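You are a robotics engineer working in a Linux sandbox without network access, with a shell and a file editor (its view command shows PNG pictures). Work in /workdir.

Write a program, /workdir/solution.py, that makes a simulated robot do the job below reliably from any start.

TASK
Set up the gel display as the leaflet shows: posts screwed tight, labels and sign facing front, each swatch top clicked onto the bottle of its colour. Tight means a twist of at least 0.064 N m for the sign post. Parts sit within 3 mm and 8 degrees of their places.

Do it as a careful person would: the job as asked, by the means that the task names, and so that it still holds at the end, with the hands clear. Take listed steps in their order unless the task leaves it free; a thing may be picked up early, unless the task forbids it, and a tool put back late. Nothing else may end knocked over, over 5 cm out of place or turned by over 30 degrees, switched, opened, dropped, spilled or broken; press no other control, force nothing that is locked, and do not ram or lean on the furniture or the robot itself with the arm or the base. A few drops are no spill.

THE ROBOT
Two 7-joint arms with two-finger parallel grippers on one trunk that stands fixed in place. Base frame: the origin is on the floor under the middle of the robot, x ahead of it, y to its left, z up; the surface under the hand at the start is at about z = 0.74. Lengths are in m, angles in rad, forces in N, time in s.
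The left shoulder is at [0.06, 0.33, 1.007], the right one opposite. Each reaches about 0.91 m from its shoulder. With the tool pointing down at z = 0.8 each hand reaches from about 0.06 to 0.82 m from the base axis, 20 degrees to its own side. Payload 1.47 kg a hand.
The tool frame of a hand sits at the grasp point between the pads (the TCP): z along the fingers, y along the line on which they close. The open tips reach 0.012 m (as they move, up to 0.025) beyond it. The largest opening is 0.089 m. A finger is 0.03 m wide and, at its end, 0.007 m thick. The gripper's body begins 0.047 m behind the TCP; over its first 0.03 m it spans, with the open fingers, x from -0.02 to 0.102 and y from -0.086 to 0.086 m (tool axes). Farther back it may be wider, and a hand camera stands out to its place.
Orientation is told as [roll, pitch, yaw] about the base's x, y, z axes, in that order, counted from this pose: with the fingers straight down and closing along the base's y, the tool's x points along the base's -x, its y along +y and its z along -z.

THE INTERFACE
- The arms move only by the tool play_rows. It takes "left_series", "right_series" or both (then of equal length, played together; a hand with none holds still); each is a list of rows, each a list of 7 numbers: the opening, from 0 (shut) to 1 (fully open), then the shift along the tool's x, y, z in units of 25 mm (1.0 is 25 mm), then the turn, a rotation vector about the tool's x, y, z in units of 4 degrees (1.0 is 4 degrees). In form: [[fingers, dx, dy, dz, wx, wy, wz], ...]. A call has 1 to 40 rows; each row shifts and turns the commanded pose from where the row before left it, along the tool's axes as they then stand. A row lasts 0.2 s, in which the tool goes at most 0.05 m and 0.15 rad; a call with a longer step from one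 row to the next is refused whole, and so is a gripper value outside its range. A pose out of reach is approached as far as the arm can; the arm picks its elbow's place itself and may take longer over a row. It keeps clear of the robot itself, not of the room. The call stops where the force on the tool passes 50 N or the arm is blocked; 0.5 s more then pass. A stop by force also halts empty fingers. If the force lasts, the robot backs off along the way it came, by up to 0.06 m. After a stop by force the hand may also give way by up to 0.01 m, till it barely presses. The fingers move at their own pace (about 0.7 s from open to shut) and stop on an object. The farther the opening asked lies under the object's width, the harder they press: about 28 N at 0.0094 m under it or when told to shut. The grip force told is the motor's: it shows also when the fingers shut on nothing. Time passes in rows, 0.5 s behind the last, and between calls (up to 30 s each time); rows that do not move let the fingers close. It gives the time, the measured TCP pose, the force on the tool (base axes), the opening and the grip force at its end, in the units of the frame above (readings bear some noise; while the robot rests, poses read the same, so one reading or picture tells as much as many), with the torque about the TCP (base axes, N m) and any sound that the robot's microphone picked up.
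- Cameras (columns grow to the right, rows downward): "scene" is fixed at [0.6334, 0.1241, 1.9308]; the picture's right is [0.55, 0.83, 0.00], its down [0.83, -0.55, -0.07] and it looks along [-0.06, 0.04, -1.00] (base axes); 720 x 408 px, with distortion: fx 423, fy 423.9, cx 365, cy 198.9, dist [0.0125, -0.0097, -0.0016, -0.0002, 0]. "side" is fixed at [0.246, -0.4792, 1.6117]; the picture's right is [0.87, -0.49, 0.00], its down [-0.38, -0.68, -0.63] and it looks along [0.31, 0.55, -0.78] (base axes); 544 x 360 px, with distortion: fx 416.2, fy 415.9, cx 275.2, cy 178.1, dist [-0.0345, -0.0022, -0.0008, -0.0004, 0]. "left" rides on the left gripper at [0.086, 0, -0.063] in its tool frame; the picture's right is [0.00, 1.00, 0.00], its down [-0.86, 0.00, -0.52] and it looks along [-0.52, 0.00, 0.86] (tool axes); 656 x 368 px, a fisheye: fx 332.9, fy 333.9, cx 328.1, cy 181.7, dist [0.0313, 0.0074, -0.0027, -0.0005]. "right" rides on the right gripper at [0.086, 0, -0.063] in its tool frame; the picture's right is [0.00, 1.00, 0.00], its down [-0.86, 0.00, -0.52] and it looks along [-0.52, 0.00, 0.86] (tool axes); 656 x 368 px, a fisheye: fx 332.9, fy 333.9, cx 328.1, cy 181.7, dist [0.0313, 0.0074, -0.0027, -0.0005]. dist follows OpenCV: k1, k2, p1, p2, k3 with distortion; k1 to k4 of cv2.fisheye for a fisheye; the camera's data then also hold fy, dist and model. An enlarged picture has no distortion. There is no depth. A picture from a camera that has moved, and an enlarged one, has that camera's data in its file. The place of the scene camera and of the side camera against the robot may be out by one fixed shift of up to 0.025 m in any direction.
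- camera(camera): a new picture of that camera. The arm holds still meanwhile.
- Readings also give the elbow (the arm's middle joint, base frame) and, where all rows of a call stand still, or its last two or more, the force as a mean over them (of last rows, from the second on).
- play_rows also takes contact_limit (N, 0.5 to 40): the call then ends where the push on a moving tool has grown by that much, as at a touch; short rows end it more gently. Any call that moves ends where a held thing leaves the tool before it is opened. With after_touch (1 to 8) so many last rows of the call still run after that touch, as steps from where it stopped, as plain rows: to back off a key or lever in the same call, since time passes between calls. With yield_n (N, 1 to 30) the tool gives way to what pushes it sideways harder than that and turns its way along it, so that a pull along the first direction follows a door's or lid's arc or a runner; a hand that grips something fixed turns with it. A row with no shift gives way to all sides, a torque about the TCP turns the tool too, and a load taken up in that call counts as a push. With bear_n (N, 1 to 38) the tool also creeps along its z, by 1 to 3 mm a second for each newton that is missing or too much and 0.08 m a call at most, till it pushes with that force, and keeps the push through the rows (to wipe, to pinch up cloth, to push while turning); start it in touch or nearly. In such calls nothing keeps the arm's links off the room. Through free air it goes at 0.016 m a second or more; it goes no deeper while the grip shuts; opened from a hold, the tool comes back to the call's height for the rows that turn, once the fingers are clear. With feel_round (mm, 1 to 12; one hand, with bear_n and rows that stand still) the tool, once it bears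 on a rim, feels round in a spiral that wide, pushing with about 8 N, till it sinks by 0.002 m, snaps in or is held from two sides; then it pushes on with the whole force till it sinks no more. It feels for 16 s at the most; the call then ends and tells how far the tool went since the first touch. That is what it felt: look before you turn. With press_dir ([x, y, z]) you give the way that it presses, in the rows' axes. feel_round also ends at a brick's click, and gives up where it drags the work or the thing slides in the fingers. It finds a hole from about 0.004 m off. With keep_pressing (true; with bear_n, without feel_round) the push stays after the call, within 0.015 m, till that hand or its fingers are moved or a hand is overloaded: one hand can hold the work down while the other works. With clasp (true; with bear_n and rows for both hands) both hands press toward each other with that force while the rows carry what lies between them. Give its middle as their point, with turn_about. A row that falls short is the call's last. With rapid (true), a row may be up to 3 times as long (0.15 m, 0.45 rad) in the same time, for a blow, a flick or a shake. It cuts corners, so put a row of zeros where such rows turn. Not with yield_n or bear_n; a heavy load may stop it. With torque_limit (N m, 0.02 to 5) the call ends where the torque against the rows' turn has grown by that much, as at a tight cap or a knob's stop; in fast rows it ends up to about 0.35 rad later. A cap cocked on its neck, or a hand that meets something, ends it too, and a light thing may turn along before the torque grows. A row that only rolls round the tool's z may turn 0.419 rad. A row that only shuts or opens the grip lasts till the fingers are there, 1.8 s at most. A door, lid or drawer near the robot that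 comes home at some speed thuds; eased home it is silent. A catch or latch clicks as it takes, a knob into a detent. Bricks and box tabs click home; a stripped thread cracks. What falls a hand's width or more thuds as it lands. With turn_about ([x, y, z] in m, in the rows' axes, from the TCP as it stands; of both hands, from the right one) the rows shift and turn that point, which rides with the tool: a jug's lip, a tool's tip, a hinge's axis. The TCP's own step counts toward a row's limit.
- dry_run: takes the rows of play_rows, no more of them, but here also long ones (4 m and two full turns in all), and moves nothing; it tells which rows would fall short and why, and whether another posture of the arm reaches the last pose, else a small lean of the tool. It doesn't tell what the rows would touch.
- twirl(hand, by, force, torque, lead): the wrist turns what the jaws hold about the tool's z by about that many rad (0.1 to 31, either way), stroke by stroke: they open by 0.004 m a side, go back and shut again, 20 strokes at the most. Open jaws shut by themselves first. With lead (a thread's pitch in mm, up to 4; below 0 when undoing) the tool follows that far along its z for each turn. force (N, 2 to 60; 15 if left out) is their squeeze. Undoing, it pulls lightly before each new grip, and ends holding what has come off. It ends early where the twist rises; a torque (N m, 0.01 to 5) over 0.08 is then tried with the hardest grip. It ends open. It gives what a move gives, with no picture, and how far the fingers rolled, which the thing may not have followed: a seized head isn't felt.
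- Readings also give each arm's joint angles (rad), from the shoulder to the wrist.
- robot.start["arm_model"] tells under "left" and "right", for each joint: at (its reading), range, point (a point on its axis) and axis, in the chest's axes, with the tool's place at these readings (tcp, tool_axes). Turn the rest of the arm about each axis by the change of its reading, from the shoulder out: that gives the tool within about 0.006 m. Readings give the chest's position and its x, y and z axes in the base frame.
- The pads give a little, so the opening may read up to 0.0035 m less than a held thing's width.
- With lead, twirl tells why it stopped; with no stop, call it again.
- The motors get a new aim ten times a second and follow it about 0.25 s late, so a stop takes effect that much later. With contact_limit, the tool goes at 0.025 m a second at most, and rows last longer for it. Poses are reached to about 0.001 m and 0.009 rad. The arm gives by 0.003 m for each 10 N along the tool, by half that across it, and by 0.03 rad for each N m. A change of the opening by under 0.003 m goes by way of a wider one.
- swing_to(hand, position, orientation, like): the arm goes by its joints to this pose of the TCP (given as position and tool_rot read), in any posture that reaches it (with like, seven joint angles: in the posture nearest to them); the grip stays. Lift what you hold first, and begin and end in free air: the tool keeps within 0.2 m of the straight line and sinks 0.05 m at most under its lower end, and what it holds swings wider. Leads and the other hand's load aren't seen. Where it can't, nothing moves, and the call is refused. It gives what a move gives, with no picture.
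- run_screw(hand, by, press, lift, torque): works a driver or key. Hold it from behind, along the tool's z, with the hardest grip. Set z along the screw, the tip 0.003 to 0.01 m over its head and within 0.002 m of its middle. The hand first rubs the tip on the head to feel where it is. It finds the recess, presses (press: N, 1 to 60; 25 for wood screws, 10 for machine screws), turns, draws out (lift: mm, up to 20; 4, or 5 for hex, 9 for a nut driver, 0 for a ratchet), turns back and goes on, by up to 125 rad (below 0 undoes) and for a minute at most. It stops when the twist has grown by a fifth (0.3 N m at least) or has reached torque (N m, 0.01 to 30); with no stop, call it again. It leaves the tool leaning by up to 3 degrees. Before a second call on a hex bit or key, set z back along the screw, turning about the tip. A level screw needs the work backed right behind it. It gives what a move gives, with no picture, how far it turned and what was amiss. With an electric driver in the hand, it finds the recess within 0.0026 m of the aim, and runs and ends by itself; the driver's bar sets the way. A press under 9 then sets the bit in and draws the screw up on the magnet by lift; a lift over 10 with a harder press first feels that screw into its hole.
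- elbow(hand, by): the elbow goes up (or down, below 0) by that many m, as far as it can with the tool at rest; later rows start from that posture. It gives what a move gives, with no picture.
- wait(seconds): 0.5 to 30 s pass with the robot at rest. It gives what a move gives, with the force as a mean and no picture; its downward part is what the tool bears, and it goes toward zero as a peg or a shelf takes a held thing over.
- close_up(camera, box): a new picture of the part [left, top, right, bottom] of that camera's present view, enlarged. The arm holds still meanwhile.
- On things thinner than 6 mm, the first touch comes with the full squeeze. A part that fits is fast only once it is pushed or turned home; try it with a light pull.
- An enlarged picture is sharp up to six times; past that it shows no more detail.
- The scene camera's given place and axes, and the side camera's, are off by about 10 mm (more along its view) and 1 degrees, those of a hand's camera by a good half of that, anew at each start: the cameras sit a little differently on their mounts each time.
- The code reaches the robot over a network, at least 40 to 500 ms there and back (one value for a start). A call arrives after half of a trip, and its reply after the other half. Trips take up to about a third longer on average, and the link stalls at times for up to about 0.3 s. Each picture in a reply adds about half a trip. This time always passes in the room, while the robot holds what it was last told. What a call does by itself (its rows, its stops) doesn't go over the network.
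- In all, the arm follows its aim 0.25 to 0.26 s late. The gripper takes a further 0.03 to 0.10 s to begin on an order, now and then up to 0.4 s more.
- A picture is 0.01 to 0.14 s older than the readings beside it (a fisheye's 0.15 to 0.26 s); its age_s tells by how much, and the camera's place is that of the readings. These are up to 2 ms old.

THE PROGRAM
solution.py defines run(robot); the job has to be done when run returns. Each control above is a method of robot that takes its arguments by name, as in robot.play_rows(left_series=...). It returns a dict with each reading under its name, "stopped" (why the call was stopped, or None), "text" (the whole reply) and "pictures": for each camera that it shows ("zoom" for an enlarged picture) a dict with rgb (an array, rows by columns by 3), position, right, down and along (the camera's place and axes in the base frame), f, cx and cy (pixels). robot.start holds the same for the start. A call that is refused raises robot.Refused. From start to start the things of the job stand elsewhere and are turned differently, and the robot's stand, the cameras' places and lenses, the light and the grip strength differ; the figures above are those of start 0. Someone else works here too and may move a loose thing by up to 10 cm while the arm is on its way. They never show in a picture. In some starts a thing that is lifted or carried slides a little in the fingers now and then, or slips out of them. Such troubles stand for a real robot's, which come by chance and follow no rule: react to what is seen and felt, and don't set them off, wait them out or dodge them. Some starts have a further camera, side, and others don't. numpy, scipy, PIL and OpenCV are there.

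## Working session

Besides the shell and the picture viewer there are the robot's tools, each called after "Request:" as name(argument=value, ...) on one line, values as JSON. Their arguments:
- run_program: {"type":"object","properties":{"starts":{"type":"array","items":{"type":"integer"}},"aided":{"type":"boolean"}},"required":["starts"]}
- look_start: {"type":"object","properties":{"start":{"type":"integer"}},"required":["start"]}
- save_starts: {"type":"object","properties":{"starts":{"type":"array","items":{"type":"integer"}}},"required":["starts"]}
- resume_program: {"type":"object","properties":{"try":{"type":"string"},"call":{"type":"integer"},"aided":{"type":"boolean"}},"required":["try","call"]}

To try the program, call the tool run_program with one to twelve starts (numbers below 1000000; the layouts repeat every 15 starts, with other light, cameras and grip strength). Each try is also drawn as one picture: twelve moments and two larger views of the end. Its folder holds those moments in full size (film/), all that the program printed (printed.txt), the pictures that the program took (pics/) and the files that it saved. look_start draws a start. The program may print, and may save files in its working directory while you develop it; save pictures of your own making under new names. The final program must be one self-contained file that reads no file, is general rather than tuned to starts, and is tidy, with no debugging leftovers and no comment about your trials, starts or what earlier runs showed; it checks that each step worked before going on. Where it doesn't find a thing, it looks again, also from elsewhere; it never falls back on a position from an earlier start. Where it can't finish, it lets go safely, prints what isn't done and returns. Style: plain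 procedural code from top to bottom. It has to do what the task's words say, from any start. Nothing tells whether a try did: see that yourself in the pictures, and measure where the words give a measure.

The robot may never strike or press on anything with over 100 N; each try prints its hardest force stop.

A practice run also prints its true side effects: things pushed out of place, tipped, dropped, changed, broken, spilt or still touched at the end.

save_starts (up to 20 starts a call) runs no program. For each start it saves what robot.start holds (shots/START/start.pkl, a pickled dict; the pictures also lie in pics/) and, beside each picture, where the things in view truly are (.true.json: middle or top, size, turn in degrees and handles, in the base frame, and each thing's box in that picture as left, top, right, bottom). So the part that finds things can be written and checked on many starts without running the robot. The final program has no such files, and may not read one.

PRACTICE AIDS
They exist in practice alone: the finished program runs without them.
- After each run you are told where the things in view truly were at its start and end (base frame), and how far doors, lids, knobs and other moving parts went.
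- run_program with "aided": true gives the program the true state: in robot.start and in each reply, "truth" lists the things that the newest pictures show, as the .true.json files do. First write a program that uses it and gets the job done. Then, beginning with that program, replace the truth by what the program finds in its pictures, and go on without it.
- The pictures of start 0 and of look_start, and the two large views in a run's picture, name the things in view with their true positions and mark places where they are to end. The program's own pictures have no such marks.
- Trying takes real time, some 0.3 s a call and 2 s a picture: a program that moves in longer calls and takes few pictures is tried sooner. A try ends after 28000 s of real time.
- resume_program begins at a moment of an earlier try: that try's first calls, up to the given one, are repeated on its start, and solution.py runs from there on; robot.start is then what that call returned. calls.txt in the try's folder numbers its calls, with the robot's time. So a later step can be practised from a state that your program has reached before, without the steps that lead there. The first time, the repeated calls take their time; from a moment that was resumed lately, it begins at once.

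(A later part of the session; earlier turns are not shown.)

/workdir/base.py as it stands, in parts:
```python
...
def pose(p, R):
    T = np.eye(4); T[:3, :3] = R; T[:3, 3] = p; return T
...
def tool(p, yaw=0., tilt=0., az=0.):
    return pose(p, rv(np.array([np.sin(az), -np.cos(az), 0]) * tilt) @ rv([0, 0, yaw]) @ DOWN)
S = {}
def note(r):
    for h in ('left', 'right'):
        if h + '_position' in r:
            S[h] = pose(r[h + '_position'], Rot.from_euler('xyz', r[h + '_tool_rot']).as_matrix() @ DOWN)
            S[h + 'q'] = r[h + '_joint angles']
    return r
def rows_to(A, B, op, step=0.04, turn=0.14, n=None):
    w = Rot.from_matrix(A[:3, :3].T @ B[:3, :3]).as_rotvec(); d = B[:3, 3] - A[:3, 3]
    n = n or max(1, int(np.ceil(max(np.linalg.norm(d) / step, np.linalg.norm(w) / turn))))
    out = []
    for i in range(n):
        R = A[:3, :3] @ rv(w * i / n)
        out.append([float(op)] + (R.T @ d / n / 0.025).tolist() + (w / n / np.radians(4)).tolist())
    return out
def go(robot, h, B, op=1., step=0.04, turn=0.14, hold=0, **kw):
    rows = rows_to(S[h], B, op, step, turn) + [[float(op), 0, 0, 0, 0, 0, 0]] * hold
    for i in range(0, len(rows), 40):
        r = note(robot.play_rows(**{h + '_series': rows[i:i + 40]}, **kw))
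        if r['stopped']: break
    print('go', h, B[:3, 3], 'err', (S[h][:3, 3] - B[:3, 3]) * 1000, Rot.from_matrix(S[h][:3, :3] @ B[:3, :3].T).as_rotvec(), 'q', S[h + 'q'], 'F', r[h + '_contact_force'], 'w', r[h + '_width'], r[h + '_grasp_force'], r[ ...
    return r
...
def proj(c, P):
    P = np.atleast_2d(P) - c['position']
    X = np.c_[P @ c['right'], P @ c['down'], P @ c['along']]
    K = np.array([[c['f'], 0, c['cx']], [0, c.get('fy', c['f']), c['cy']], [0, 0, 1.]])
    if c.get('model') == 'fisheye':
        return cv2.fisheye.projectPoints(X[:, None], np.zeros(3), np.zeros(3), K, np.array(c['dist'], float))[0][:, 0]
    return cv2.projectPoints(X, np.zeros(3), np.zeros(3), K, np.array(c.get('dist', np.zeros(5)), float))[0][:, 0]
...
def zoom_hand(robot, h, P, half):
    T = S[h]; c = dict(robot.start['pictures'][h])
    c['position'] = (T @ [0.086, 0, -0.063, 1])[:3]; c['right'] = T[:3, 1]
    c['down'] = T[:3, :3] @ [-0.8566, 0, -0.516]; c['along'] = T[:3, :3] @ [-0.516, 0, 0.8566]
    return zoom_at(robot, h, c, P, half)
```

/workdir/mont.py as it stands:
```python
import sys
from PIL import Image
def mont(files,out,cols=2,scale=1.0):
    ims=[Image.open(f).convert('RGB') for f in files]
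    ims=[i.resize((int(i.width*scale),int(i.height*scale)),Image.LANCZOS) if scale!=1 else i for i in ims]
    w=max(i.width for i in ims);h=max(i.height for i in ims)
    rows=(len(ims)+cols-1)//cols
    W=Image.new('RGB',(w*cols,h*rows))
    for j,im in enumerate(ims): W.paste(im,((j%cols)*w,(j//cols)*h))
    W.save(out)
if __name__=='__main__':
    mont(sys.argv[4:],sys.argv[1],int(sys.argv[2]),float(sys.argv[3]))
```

Request:
run_program(starts=[1])

```text
start 1: the program ran to its end; ended at 51 s after 30 calls; force stops 0; side effects: none; picture: runs/005_start1/film.png
truly, at the start (base frame, m): display plinth middle [0.68, 0.199, 0.757], turned 178.0 degrees; display sign middle [0.868, -0.134, 0.777], turned -82.0 degrees; display riser middle [0.844, 0.455, 0.761], turned -107.0 degrees; red gel bottle middle [0.74, 0.48, 0.776], turned -75.0 degrees; orange gel bottle middle [0.667, 0.383, 0.776], turned -98.0 degrees; yellow gel bottle middle [0.732, 0.328, 0.776], turned -91.0 degrees; green gel bottle middle [0.649, 0.559, 0.776], turned -87.0 degrees; teal gel bottle middle [0.558, 0.322, 0.776], turned -82.0 degrees; blue gel bottle middle [0.742, 0.386, 0.776], turned -12.0 degrees; purple gel bottle middle [0.567, 0.399, 0.776], turned 44.0 degrees; pink gel bottle middle [0.699, 0.582, 0.776], turned -100.0 degrees; sign post middle [0.806, -0.097, 0.829], turned -82.0 degrees; sign post middle [0.819, -0.186, 0.829], turned -82.0 degrees; red swatch top middle [0.597, -0.083, 0.758], turned -96.0 degrees; orange swatch top middle [0.59, -0.201, 0.758], turned 157.0 degrees; yellow swatch top middle [0.703, -0.016, 0.758], turned -112.0 degrees
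truly, at the end (base frame, m): display plinth middle [0.68, 0.199, 0.757], turned 178.0 degrees; display sign middle [0.868, -0.134, 0.777], turned -82.0 degrees; display riser middle [0.844, 0.455, 0.761], turned -107.0 degrees; red gel bottle middle [0.74, 0.48, 0.776], turned -75.0 degrees; orange gel bottle middle [0.667, 0.383, 0.776], turned -98.0 degrees; yellow gel bottle middle [0.732, 0.328, 0.776], turned -91.0 degrees; green gel bottle middle [0.649, 0.559, 0.776], turned -87.0 degrees; teal gel bottle middle [0.558, 0.322, 0.776], turned -82.0 degrees; blue gel bottle middle [0.742, 0.386, 0.776], turned -12.0 degrees; purple gel bottle middle [0.567, 0.399, 0.776], turned 44.0 degrees; pink gel bottle middle [0.699, 0.582, 0.776], turned -100.0 degrees; sign post middle [0.806, -0.097, 0.829], turned -82.0 degrees; sign post middle [0.819, -0.186, 0.829], turned -82.0 degrees; red swatch top middle [0.597, -0.083, 0.758], turned -96.0 degrees; orange swatch top middle [0.59, -0.201, 0.758], turned 157.0 degrees; yellow swatch top middle [0.703, -0.016, 0.758], turned -112.0 degrees
3  0.0044] q [0.304, 0.161, 0.452, 2.047, -2.168, 0.974, 2.349] F [-0.4, 0.4, -0.1] w 0.0 18.4 None t 23.4
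[[-0.002259506027824247, 0.004409182075987484, 0.9999877267976496, 0.6198], [-0.0016474391256952768, -0.9999889388501619, 0.0044054649758919935, -0.0004], [0.9999960902807756, -0.001637464731673131, 0.0022667448941537565, 1.0996], [0.0, 0.0, 0.0, 1.0]]
go left [0.62 0.   1.1 ] err [-0.4 -1.4 -0.1] [ 0.002   0.0068 -0.0038] q [0.367, 0.154, 0.38, 2.044, -2.162, 0.946, 0.782] F [-0.2, 1.0, -0.1] w 0.0 18.7 None t 27.3
[[-0.003796310083431953, -0.006788633045398507, 0.9999697507880553, 0.6196], [-0.9999907939751664, 0.002025738881999417, -0.003782637558396529, -0.0014], [-0.001999998666666891, -0.9999749051068016, -0.00679626088201829, 1.0999], [0.0, 0.0, 0.0, 1.0]]
go left [0.62 0.   1.1 ] err [ 0.4 -0.1 -0.1] [ 0.     -0.0012  0.0032] q [0.368, 0.157, 0.38, 2.044, -2.164, 0.962, 0.785] F [0.1, 0.0, -0.5] w 0.0891 0.1 None t 29.9
[[0.0032036677249446532, 0.0012036667374942245, 0.9999941438325992, 0.6204], [-0.9999948682433866, 3.85616806741762e-06, 0.003203665404161282, -0.0001], [5.551115123125783e-17, -0.9999992755854951, 0.0012036729144506986, 1.0999], [0.0, 0.0, 0.0, 1.0]]
go left [0.55 0.15 1.  ] err [ 0.2 -0.7 -0.6] [-0.005  -0.002   0.0016] q [0.063, 0.162, 0.312, 1.759, -0.049, 1.223, 0.391] F [-0.4, 0.4, -0.3] w 0.0891 0.0 None t 34.4
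go left [0.55 0.15 1.  ] err [0.3 0.4 0.4] [0.005  0.002  0.0016] q [0.065, 0.166, 0.312, 1.751, -0.058, 1.236, 0.394] F [0.4, -0.2, 0.3] w 0.0891 0.1 None t 35.8
go left [0.55 0.15 1.  ] err [0.3 0.  0.1] [-0.004  -0.001  -0.0076] q [0.061, 0.162, 0.312, 1.758, -0.049, 1.227, 0.38] F [0.7, -0.6, 0.4] w 0.0891 0.0 None t 37.3
go left [0.55 0.15 1.  ] err [-0.5 -0.3  0.1] [0.005  0.002  0.0016] q [0.066, 0.164, 0.314, 1.754, -0.058, 1.236, 0.396] F [-0.4, -0.2, -0.4] w 0.0891 0.0 None t 38.9
go left [0.55 0.15 1.  ] err [ 0.5  0.  -0.6] [-0.004  -0.002   0.0016] q [0.063, 0.162, 0.312, 1.759, -0.051, 1.223, 0.389] F [0.7, -0.2, 0.3] w 0.0891 0.2 None t 40.4
go left [0.55 0.15 1.  ] err [0.2 1.2 0. ] [-0.004  -0.002   0.0016] q [0.061, 0.159, 0.312, 1.761, -0.049, 1.227, 0.386] F [0.7, 0.0, -1.0] w 0.0891 0.0 None t 41.9
[0. 0. 0.] [0.004, 0.002, -3.14]
[0. 0. 0.] [0.004, 0.002, -3.14]
[ 0.8 -0.5  0.3] [0.004, 0.002, -3.14]
[ 0.9  0.6 -0.2] [0.004, 0.002, -3.14]
[ 0.3 -0.8 -5.4] [0.004, 0.002, -3.14]
[ 0.   0.7 -4.7] [0.004, 0.002, -3.14]
[-0.1  0.  -4.4] [0.004, 0.002, -3.14]
[-0.4  0.6 -5.3] [0.004, 0.002, -3.14]
```

```bash
cd /workdir; cat > grid.py <<'E'
import json,sys,re,glob,numpy as np,cv2
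exec(open('base.py').read())
def load(f):
    c=json.load(open(f.replace('.png','.json')))
    for k in ('position','right','down','along'): c[k]=np.array(c[k])
    c['rgb']=cv2.imread(f)[:,:,::-1].copy()
    return c
if __name__=='__main__':
    fs=sorted(glob.glob('runs/005_start1/pics/*zoom.png'))
    Ts=[np.array(eval(l)) for l in open('runs/005_start1/printed.txt') if l.startswith('[[')]
    out=[]
    for i,(f,T) in enumerate(zip(fs,Ts)):
        c=load(f)
        s=2.5
        zz,yy=np.meshgrid(np.arange(-260,60,1/s),np.arange(-120,120,1/s))
        P=np.zeros((zz.size,4));P[:,2]=zz.ravel()/1000;P[:,3]=1;P[:,1 if i<4 else 0]=yy.ravel()/1000
        uv=proj(c,(P@T.T)[:,:3]).reshape(*zz.shape,2).astype(np.float32)
        im=cv2.remap(c['rgb'],uv[...,0],uv[...,1],cv2.INTER_CUBIC)
        im=(255*(im/255.)**0.55).astype(np.uint8)
        for z in range(-260,60,20):
            for y in range(-120,120,20):
                cv2.circle(im,(int((z+260)*s),int((y+120)*s)),1,(255,0,0) if z and y else (0,255,0),-1)
        out.append(im)
    cv2.imwrite('pics/m.png',np.vstack([np.hstack([out[0],out[2]]),np.hstack([out[3],out[4]])])[:,:,::-1])
E
python3 grid.py; grep "^go" runs/005_start1/printed.txt | sed -n 4,9p | cut -c1-200
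```

```text
go left [0.62 0.   1.1 ] err [-0.2 -1.   2.1] [ 0.0012 -0.0013 -0.0036] q [0.298, 0.155, 0.452, 2.046, -2.173, 0.958, 2.351] F [0.5, 0.0, 0.4] w 0.0887 0.0 None t 12.5
go left [0.62 0.   1.1 ] err [-0.8  0.6 -1. ] [ 0.003  -0.0023 -0.0016] q [0.298, 0.155, 0.45, 2.054, -2.178, 0.963, 2.358] F [-0.1, -0.2, -0.1] w 0.0887 0.0 None t 14.8
go left [0.62 0.   1.1 ] err [-0.2 -0.3 -0.1] [-0.008   0.0037  0.0056] q [0.302, 0.159, 0.454, 2.046, -2.161, 0.967, 2.353] F [-0.1, -0.7, 1.0] w 0.0439 0.0 None t 17.7
go left [0.62 0.   1.1 ] err [ 0.4  1.  -0.3] [ 0.0021 -0.0032 -0.0056] q [0.298, 0.157, 0.45, 2.051, -2.182, 0.96, 2.36] F [-0.1, -1.0, -0.2] w 0.0219 0.0 None t 20.6
go left [0.62 0.   1.1 ] err [-0.2 -0.4 -0.4] [ 0.0016 -0.0023  0.0044] q [0.304, 0.161, 0.452, 2.047, -2.168, 0.974, 2.349] F [-0.4, 0.4, -0.1] w 0.0 18.4 None t 23.4
go left [0.62 0.   1.1 ] err [-0.4 -1.4 -0.1] [ 0.002   0.0068 -0.0038] q [0.367, 0.154, 0.38, 2.044, -2.162, 0.946, 0.782] F [-0.2, 1.0, -0.1] w 0.0 18.7 None t 27.3
```

View /workdir/pics/m.png

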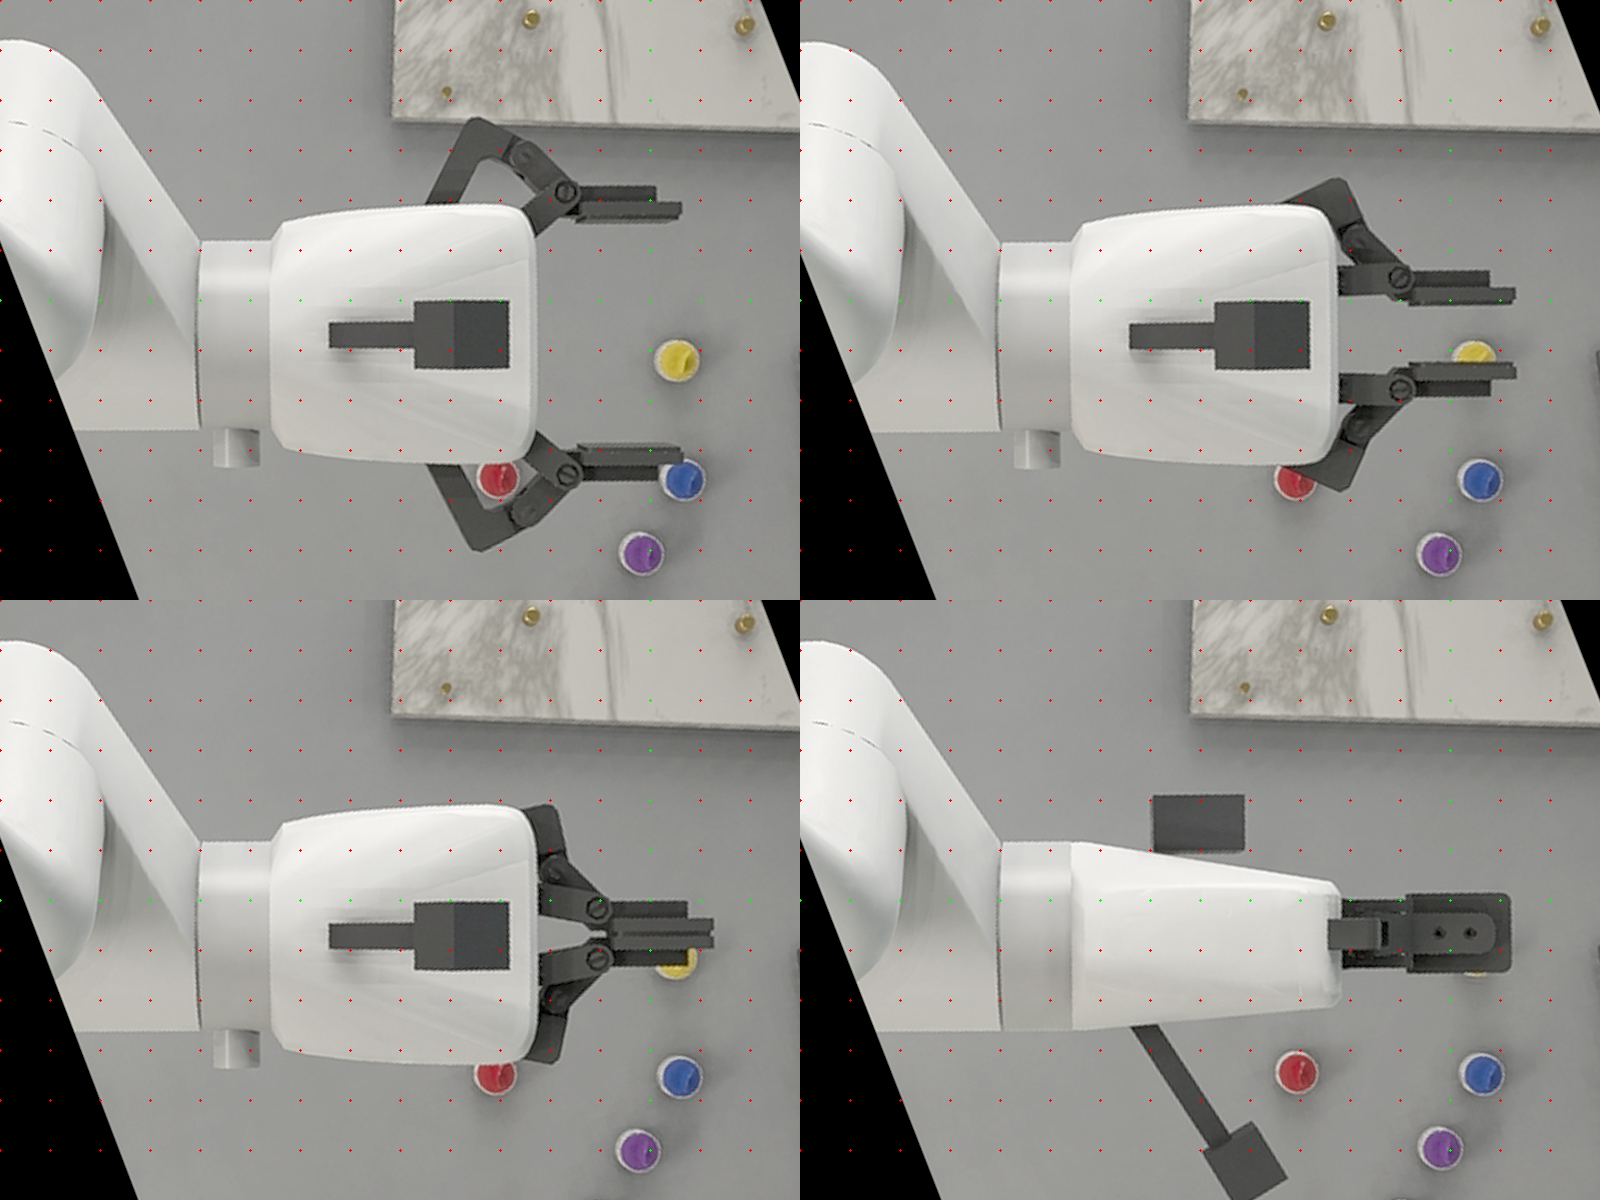

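```bash
cd /workdir
cat >> base.py <<'E'
SH = {'left': np.array([0.06, 0.33, 1.007]), 'right': np.array([0.06, -0.33, 1.007])}
def outward(h, p, z):
    d = p - 0.247 * z - SH[h]; a = d @ z; u = d - a * z; n = np.linalg.norm(u)
    return u / n, np.hypot(n - 0.076, a)
def phi_of(h, T):
    u, r = outward(h, T[:3, 3], T[:3, 2])
    return np.arctan2(np.cross(u, T[:3, 0]) @ T[:3, 2], u @ T[:3, 0]), r
def from_phi(h, p, z, phi):
    z = z / np.linalg.norm(z); u, _ = outward(h, p, z); x = u * np.cos(phi) + np.cross(z, u) * np.sin(phi)
    return pose(p, np.c_[x, np.cross(z, x), z])
def travel(robot, h, B, op=1., hold=0):
    A = S[h]; pa, pb = phi_of(h, A)[0], phi_of(h, B)[0]
    if abs(pa) > 2.6: pa = abs(pa) * np.sign(S[h + 'q'][6]) * (1 if h == 'right' else -1)
    n = int(np.ceil(max(np.linalg.norm(A[:3, 3] - B[:3, 3]) / 0.04, (abs(pa - pb) + np.linalg.norm(A[:3, 2] - B[:3, 2]) + 2 * np.linalg.norm(A[:3, 3] - B[:3, 3])) / 0.13, 1)))
    rows = []; P = A
    for i in range(1, n + 1):
        s = i / n; Q = from_phi(h, A[:3, 3] * (1 - s) + B[:3, 3] * s, A[:3, 2] * (1 - s) + B[:3, 2] * s, pa * (1 - s) + pb * s)
        rows += rows_to(P, Q, op, 0.045, 0.145); P = Q
    rows += [[float(op), 0, 0, 0, 0, 0, 0]] * hold
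    for i in range(0, len(rows), 40):
        r = note(robot.play_rows(**{h + '_series': rows[i:i + 40]}))
        if r['stopped']: break
    print('travel', h, B[:3, 3], 'phi,r', np.array(phi_of(h, B)), 'err', (S[h][:3, 3] - B[:3, 3]) * 1000, Rot.from_matrix(S[h][:3, :3] @ B[:3, :3].T).as_rotvec(), 'q', S[h + 'q'], r['stopped'], 't', r['t'])
    return r
def view(P, dist, yaw, tilt=0., az=0.):
    T = tool([0, 0, 0], yaw, tilt, az)
    T[:3, 3] = np.array(P) - T[:3, :3] @ (np.array([0.086, 0, -0.063]) + dist * np.array([-0.516, 0, 0.8566]))
    return T
def thing(r, name, k=0):
    return [t for t in r['truth'] if t['name'] == name][k]
E
cat > e3.py <<'E'
def run(robot):
    note(robot.start)
    def shots(h,P,half,poses,tag):
        for T in poses:
            if phi_of(h,T)[1]>0.64 or abs(phi_of(h,T)[0])>2.9: print('skip',tag,phi_of(h,T)); continue
            travel(robot,h,T,hold=2)
            for p,hf in zip(P,half):
                zoom_hand(robot,h,np.array(p),hf); print('PIC',tag,S[h].tolist())
    go(robot,'right',tool([0.40,-0.45,1.05],-0.5))
    pl=[0.68,0.2,0.76]
    shots('left',[pl],[200],[view(pl,0.30,y) for y in (0.6,1.57,2.6,3.6,4.7)]+[view(pl,0.30,3.14,0.5,0)]+[view(pl,0.42,2.0,0.2,0)],'plinth')
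    b=[0.558,0.322,0.776]
    shots('left',[b],[70],[view(b,0.2,y) for y in (0.5,2.0,3.5,5.0)]+[view(b,0.2,0.5,0.3,3.6)],'bottle')
    b=[0.844,0.455,0.77]
    shots('left',[b],[220],[view(b,0.27,3.14,0.7,0.1),view(b,0.27,2.0,0.6,0.1),view(b,0.3,0.6,0.2,0.1),view(b,0.27,4.3,0.6,0.1)],'riser')
    travel(robot,'left',tool([0.4,0.45,1.05],1.5))
    b=[0.597,-0.083,0.758]
    shots('right',[b],[55],[view(b,0.18,y) for y in (-0.3,-1.67,-3.2,-4.8)]+[view(b,0.2,3.14,0.54,0)]+[view(b,0.22,-0.3,0.3,2.84)],'top')
    b=[0.82,-0.14,0.83]
    shots('right',[b],[200],[view(b,0.3,-0.3,0.0,0),view(b,0.3,-1.2,0.2,0),view(b,0.3,3.14,1.1,0.2),view(b,0.3,3.14,1.3,0.2)],'posts')
E
cat base.py e3.py > solution.py
```

```text
(no output)
```

Request:
run_program(starts=[1], aided=true)

```text
start 1: the program ran to its end; ended at 129 s after 46 calls; force stops 0; side effects: none; picture: runs/006_start1/film.png
truly, at the start (base frame, m): display plinth middle [0.68, 0.199, 0.757], turned 178.0 degrees; display sign middle [0.868, -0.134, 0.777], turned -82.0 degrees; display riser middle [0.844, 0.455, 0.761], turned -107.0 degrees; red gel bottle middle [0.74, 0.48, 0.776], turned -75.0 degrees; orange gel bottle middle [0.667, 0.383, 0.776], turned -98.0 degrees; yellow gel bottle middle [0.732, 0.328, 0.776], turned -91.0 degrees; green gel bottle middle [0.649, 0.559, 0.776], turned -87.0 degrees; teal gel bottle middle [0.558, 0.322, 0.776], turned -82.0 degrees; blue gel bottle middle [0.742, 0.386, 0.776], turned -12.0 degrees; purple gel bottle middle [0.567, 0.399, 0.776], turned 44.0 degrees; pink gel bottle middle [0.699, 0.582, 0.776], turned -100.0 degrees; sign post middle [0.806, -0.097, 0.829], turned -82.0 degrees; sign post middle [0.819, -0.186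, 0.829], turned -82.0 degrees; red swatch top middle [0.597, -0.083, 0.758], turned -96.0 degrees; orange swatch top middle [0.59, -0.201, 0.758], turned 157.0 degrees; yellow swatch top middle [0.703, -0.016, 0.758], turned -112.0 degrees
truly, at the end (base frame, m): display plinth middle [0.68, 0.199, 0.757], turned 178.0 degrees; display sign middle [0.868, -0.134, 0.777], turned -82.0 degrees; display riser middle [0.844, 0.455, 0.761], turned -107.0 degrees; red gel bottle middle [0.74, 0.48, 0.776], turned -75.0 degrees; orange gel bottle middle [0.667, 0.383, 0.776], turned -98.0 degrees; yellow gel bottle middle [0.732, 0.328, 0.776], turned -91.0 degrees; green gel bottle middle [0.649, 0.559, 0.776], turned -87.0 degrees; teal gel bottle middle [0.558, 0.322, 0.776], turned -82.0 degrees; blue gel bottle middle [0.742, 0.386, 0.776], turned -12.0 degrees; purple gel bottle middle [0.567, 0.399, 0.776], turned 44.0 degrees; pink gel bottle middle [0.699, 0.582, 0.776], turned -100.0 degrees; sign post middle [0.806, -0.097, 0.829], turned -82.0 degrees; sign post middle [0.819, -0.186, 0.829], turned -82.0 degrees; red swatch top middle [0.597, -0.083, 0.758], turned -96.0 degrees; orange swatch top middle [0.59, -0.201, 0.758], turned 157.0 degrees; yellow swatch top middle [0.703, -0.016, 0.758], turned -112.0 degrees
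5], [-0.05456543089241008, -0.9985095827697353, -0.0011076409774647912, -0.084], [0.0019999986666669337, 0.0009999978333343417, -0.9999975000017084, 0.8493], [0.0, 0.0, 0.0, 1.0]]
travel right [ 0.5964 -0.0899  0.8492] phi,r [2.0793 0.5194] err [ 0.202   1.0536 -0.388 ] [ 0.0003  0.003  -0.0022] q [1.3, 0.998, -1.255, 1.614, 0.984, 1.286, 1.527] None t 103.4
PIC top [[-0.08967569844994361, -0.9959665363403909, -0.0029879085727522693, 0.5966], [-0.9959710182066115, 0.08967529490960324, 0.000269026691809369, -0.0888], [2.168404344971009e-19, 0.0029999955000020243, -0.9999955000033748, 0.8488], [0.0, 0.0, 0.0, 1.0]]
travel right [ 0.5561 -0.083   0.8598] phi,r [0.6164 0.3769] err [-0.4614 -1.4726  0.2499] [-0.0008  0.001  -0.0022] q [1.765, 0.705, -1.215, 2.231, 1.002, 0.332, -0.122] None t 108.6
PIC top [[0.8582168498146778, -0.003592645861305985, 0.5132747135695331, 0.5556], [-0.0030832891118210224, -0.9999935464270335, -0.0018440261759760767, -0.0845], [0.5132780260467263, 0.0, -0.858222388415483, 0.86], [0.0, 0.0, 0.0, 1.0]]
travel right [ 0.6073 -0.0862  0.886 ] phi,r [-2.4395  0.5967] err [0.4169 0.6448 0.2184] [ 0.0023 -0.0007 -0.0008] q [0.634, 0.782, -0.468, 1.189, 0.482, 1.515, -2.69] None t 116.7
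PIC top [[-0.9126678074548388, 0.2963658392610545, -0.2814334069627616, 0.6077], [0.2823212366975176, 0.955070193929988, 0.09019780471895367, -0.0856], [0.29552020666133944, 0.0028660051683645493, -0.9553321901146289, 0.8862], [0.0, 0.0, 0.0, 1.0]]
skip posts (np.float64(-2.5474292244573915), np.float64(0.7010347700366026))
skip posts (np.float64(-1.5862309439925502), np.float64(0.6646828629345897))
travel right [ 0.6833 -0.1818  0.9781] phi,r [0.2825 0.3864] err [-0.7724  0.1721  0.0381] [-0.0031  0.0014 -0.0022] q [1.192, 0.419, -0.958, 1.939, 2.623, 0.169, -2.091] None t 125.2
PIC posts [[0.4762807910714995, 0.10321726048631794, 0.8732140660765872, 0.6825], [-0.10630194059389717, -0.9790432277076787, 0.1737073852940684, -0.1816], [0.8728439181676633, -0.17555784066064942, -0.45532728789332605, 0.9781], [0.0, 0.0, 0.0, 1.0]]
travel right [ 0.6572 -0.1871  0.9468] phi,r [0.4009 0.3619] err [-0.2234  0.1525 -0.0397] [ 0.002  -0.0013  0.0006] q [1.426, 0.503, -1.201, 2.208, 3.032, 0.564, -2.379] None t 127.8
PIC posts [[0.29547381547712603, 0.14295376269118393, 0.9445948581798557, 0.657], [-0.14587459013946374, -0.9703961446620264, 0.19248876948206314, -0.1869], [0.9441482025185625, -0.19466777894019352, -0.26587332984611156, 0.9468], [0.0, 0.0, 0.0, 1.0]]
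```

```bash
cd /workdir; grep -v "^PIC" runs/006_start1/printed.txt | sed 's/err.* q / q /' | cut -c1-150; ls runs/006_start1/pics/*zoom.png | wc -l; F=(runs/006_start1/pics/*zoom.png); python3 mont.py pics/m.png 3 1 ${F[@]:0:12}
```

```text
go right [ 0.4  -0.45  1.05]  q [0.602, -0.583, -0.731, 2.18, -0.377, 1.424, -2.628] F [-0.4, -0.1, -0.6] w 0.0887 0.0 None t 2.4
travel left [0.6232 0.1612 0.954 ] phi,r [2.2503 0.5475]  q [0.531, 0.426, -0.297, 1.536, 0.127, 1.203, -2.334] None t 5.7
travel left [0.6799 0.1312 0.954 ] phi,r [1.2613 0.6069]  q [0.559, 0.717, -0.424, 1.105, 0.281, 1.375, -1.391] None t 9.3
skip plinth (np.float64(0.3025446028463409), np.float64(0.6523345209910948))
skip plinth (np.float64(-0.6034215792427948), np.float64(0.6428911741405466))
travel left [0.6809 0.2688 0.954 ] phi,r [-1.6567  0.5812]  q [0.724, 0.77, -0.997, 1.293, 0.639, 1.401, 1.323] None t 16.2
travel left [0.6474 0.1999 0.9632] phi,r [-0.2557  0.4414]  q [1.194, 0.284, -0.993, 2.049, 0.244, 0.457, 0.079] None t 21.4
travel left [0.6744 0.0811 1.0617] phi,r [0.7559 0.6122]  q [0.764, 0.611, -0.595, 1.063, 0.278, 1.361, -0.883] None t 26.0
travel left [0.5429 0.3138 0.8843] phi,r [2.608  0.4257]  q [0.555, 0.164, -0.538, 2.119, 0.11, 0.881, -2.686] None t 32.0
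travel left [0.5652 0.3064 0.8843] phi,r [1.0948 0.4473]  q [0.742, 0.276, -0.744, 2.025, 0.234, 0.927, -1.269] None t 36.3
travel left [0.5741 0.328  0.8843] phi,r [-0.3622  0.4554]  q [0.901, 0.407, -0.984, 1.976, 0.41, 0.97, 0.073] None t 40.5
travel left [0.5531 0.3385 0.8843] phi,r [-1.8412  0.4353]  q [1.162, 0.545, -1.314, 2.042, 0.616, 1.038, 1.407] None t 44.7
travel left [0.5723 0.3283 0.8846] phi,r [2.6515 0.5229]  q [0.281, 0.468, -0.398, 1.665, 0.284, 1.337, -2.847] None t 54.2
travel left [0.777  0.4428 0.9329] phi,r [0.1818 0.5131]  q [0.38, 0.653, -0.625, 1.641, 1.005, 0.367, -0.862] None t 62.1
travel left [0.7686 0.3967 0.9186] phi,r [1.2335 0.5147]  q [0.401, 0.621, -0.569, 1.663, 0.682, 0.401, -1.682] None t 66.0
travel left [0.7501 0.4124 0.9481] phi,r [2.6612 0.5956]  q [0.133, 0.684, -0.384, 1.234, 0.284, 1.065, -2.798] None t 70.8
travel left [0.7663 0.4939 0.9236] phi,r [-0.8906  0.5297]  q [0.401, 0.763, -0.834, 1.55, 1.077, 0.613, 0.267] None t 79.1
travel left [0.4  0.45 1.05] phi,r [1.9809 0.4063]  q [0.805, -0.693, -0.838, 2.161, -0.496, 1.496, -1.511] None t 87.1
travel right [ 0.5904 -0.081   0.8492] phi,r [-2.4026  0.5177]  q [0.887, 0.579, -0.538, 1.679, 0.342, 0.981, -2.611] None t 90.7
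travel right [ 0.5977 -0.0762  0.8492] phi,r [-1.0305  0.5262]  q [1.042, 0.686, -0.763, 1.634, 0.534, 1.042, -1.356] None t 94.8
travel right [ 0.6039 -0.0834  0.8492] phi,r [0.4841 0.5287]  q [1.19, 0.843, -1.035, 1.599, 0.773, 1.159, 0.028] None t 99.0
travel right [ 0.5964 -0.0899  0.8492] phi,r [2.0793 0.5194]  q [1.3, 0.998, -1.255, 1.614, 0.984, 1.286, 1.527] None t 103.4
travel right [ 0.5561 -0.083   0.8598] phi,r [0.6164 0.3769]  q [1.765, 0.705, -1.215, 2.231, 1.002, 0.332, -0.122] None t 108.6
travel right [ 0.6073 -0.0862  0.886 ] phi,r [-2.4395  0.5967]  q [0.634, 0.782, -0.468, 1.189, 0.482, 1.515, -2.69] None t 116.7
skip posts (np.float64(-2.5474292244573915), np.float64(0.7010347700366026))
skip posts (np.float64(-1.5862309439925502), np.float64(0.6646828629345897))
travel right [ 0.6833 -0.1818  0.9781] phi,r [0.2825 0.3864]  q [1.192, 0.419, -0.958, 1.939, 2.623, 0.169, -2.091] None t 125.2
travel right [ 0.6572 -0.1871  0.9468] phi,r [0.4009 0.3619]  q [1.426, 0.503, -1.201, 2.208, 3.032, 0.564, -2.379] None t 127.8
22
```

View /workdir/pics/m.png

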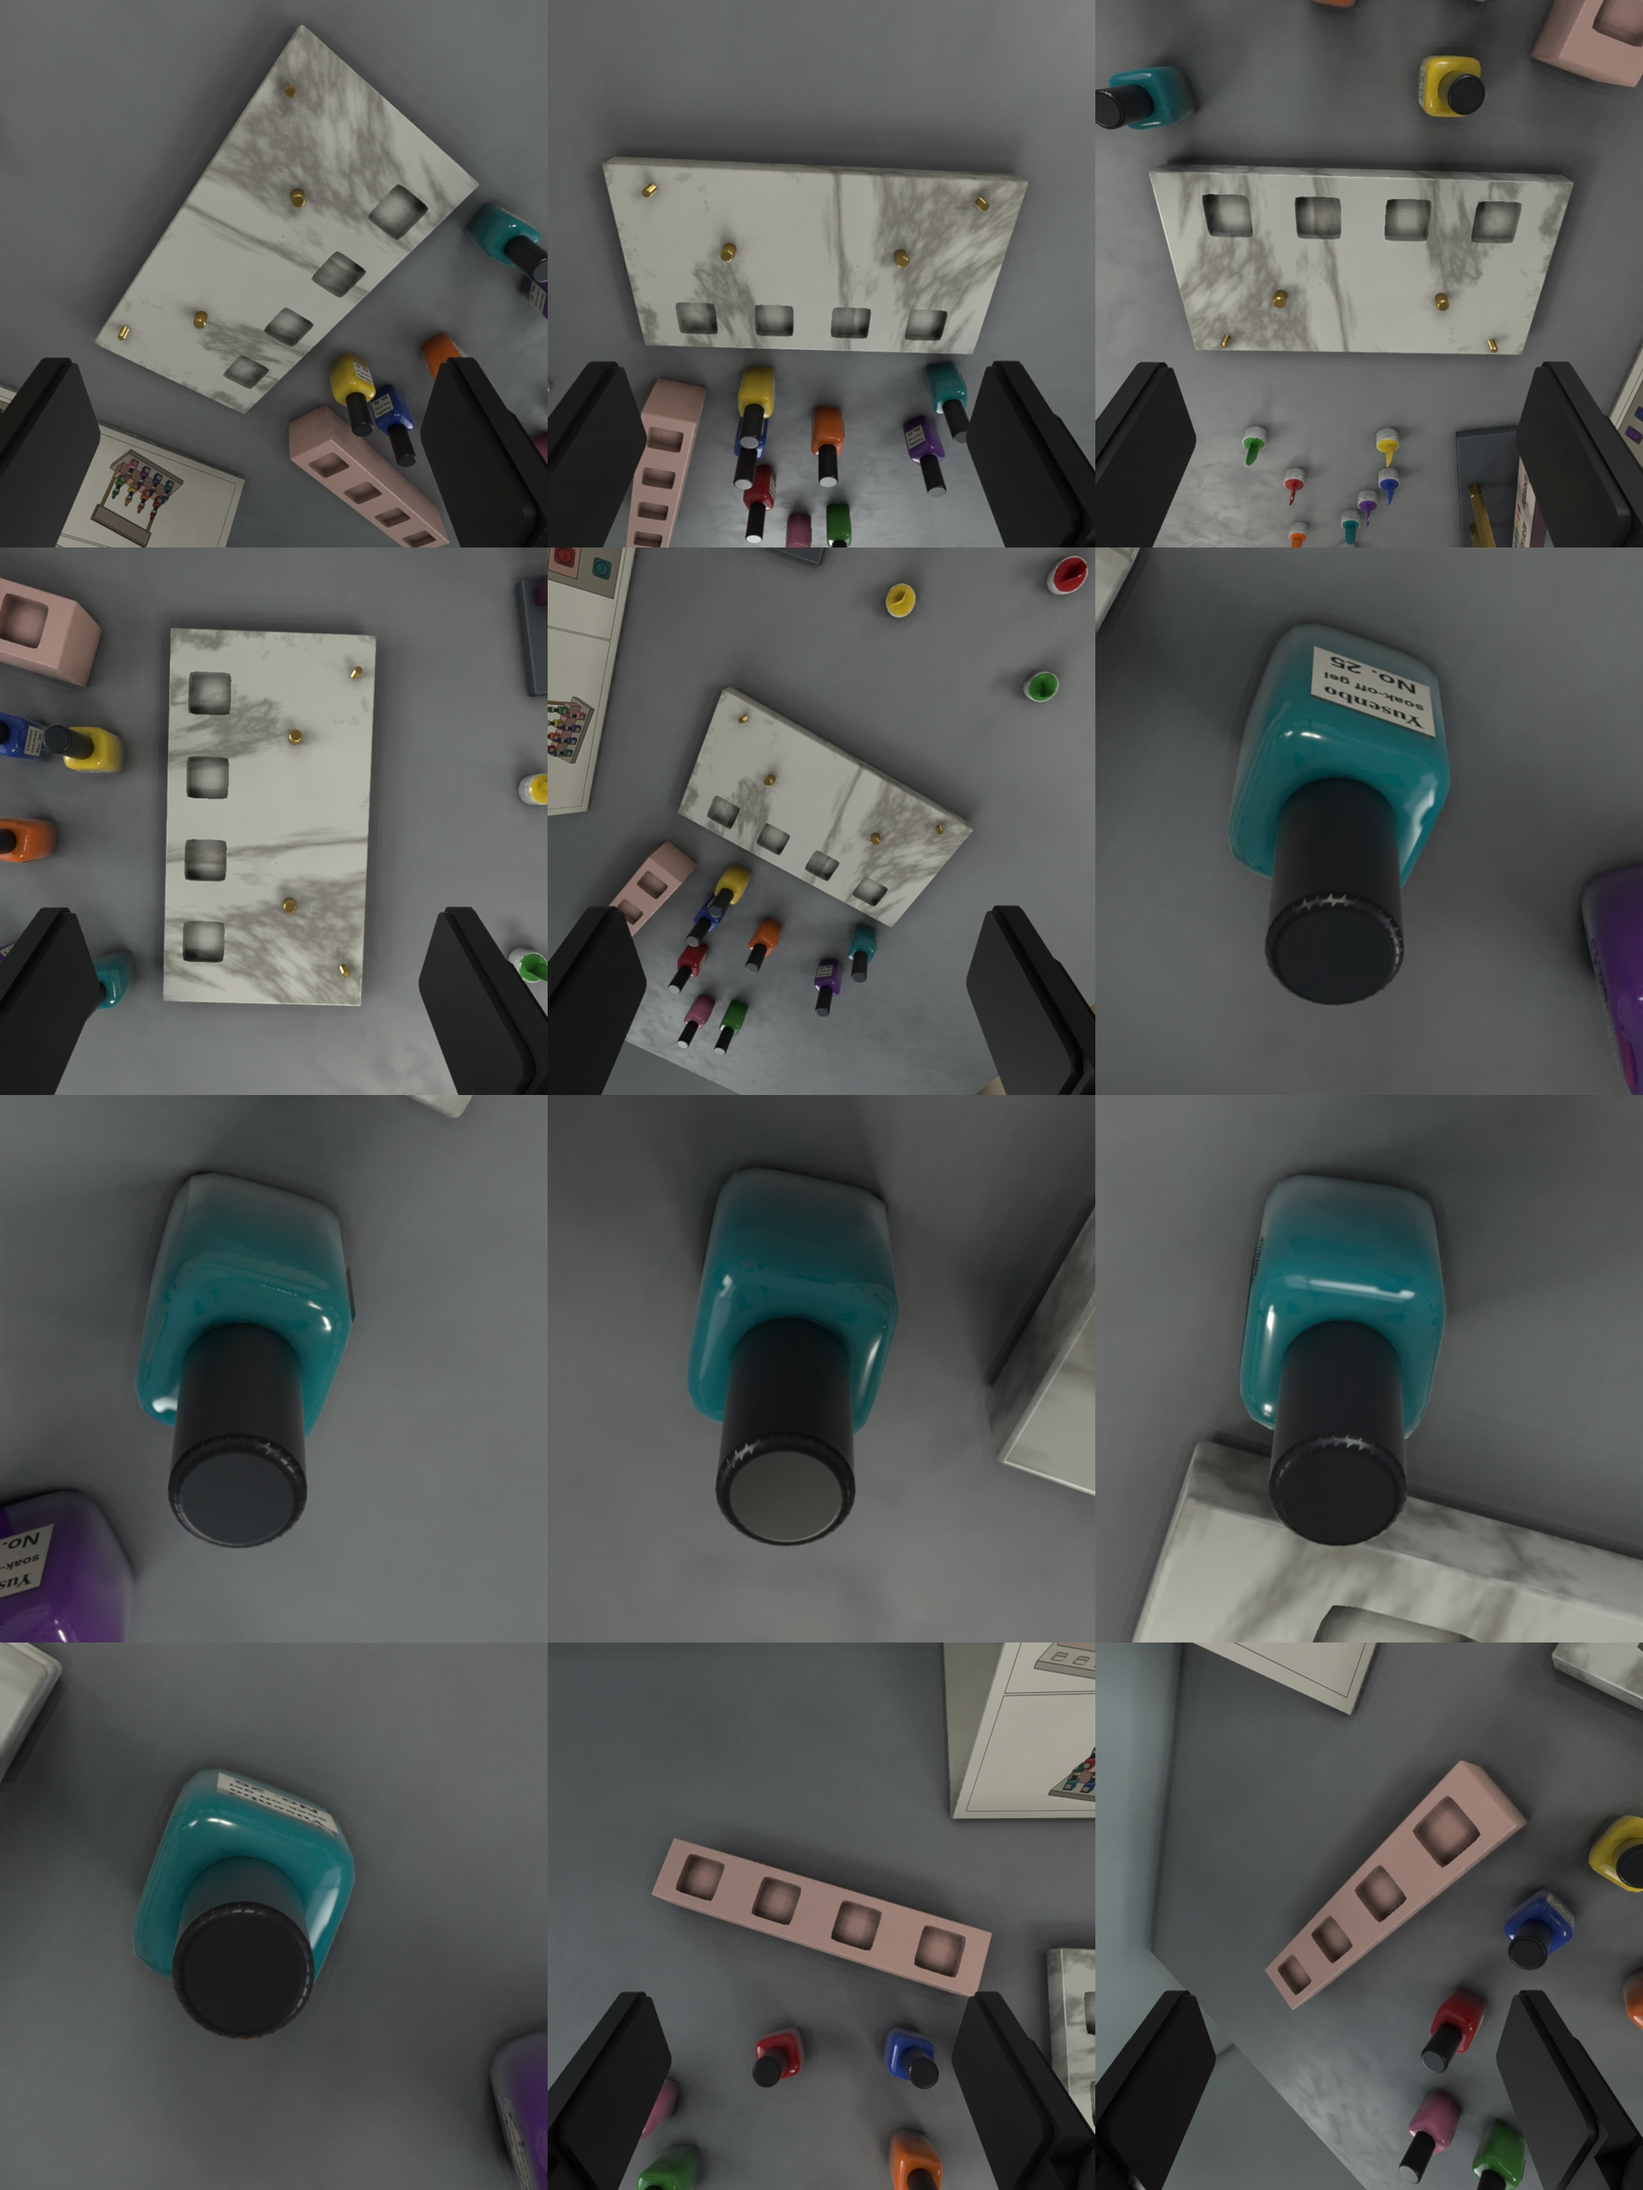

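```bash
cd /workdir; F=(runs/006_start1/pics/*zoom.png); python3 mont.py pics/m.png 4 0.72 ${F[@]:14:8}; cat ${F[0]/.png/.json}; cat ${F[14]/.png/.json}
```

```text
{"position": [0.5509, 0.1122, 1.0163], "right": [-0.5614, 0.8276, 0.0028], "down": [0.71, 0.4799, 0.5152], "along": [0.425, 0.2913, -0.8571], "f": 466.9, "cx": 330.0, "cy": 327.2, "age_s": 0.214}{"position": [0.5077, -0.0529, 0.9134], "right": [0.2979, 0.9545, -0.0031], "down": [0.8181, -0.2537, 0.5161], "along": [0.4918, -0.1563, -0.8565], "f": 1963.0, "cx": 358.5, "cy": 326.1, "age_s": 0.222}
```

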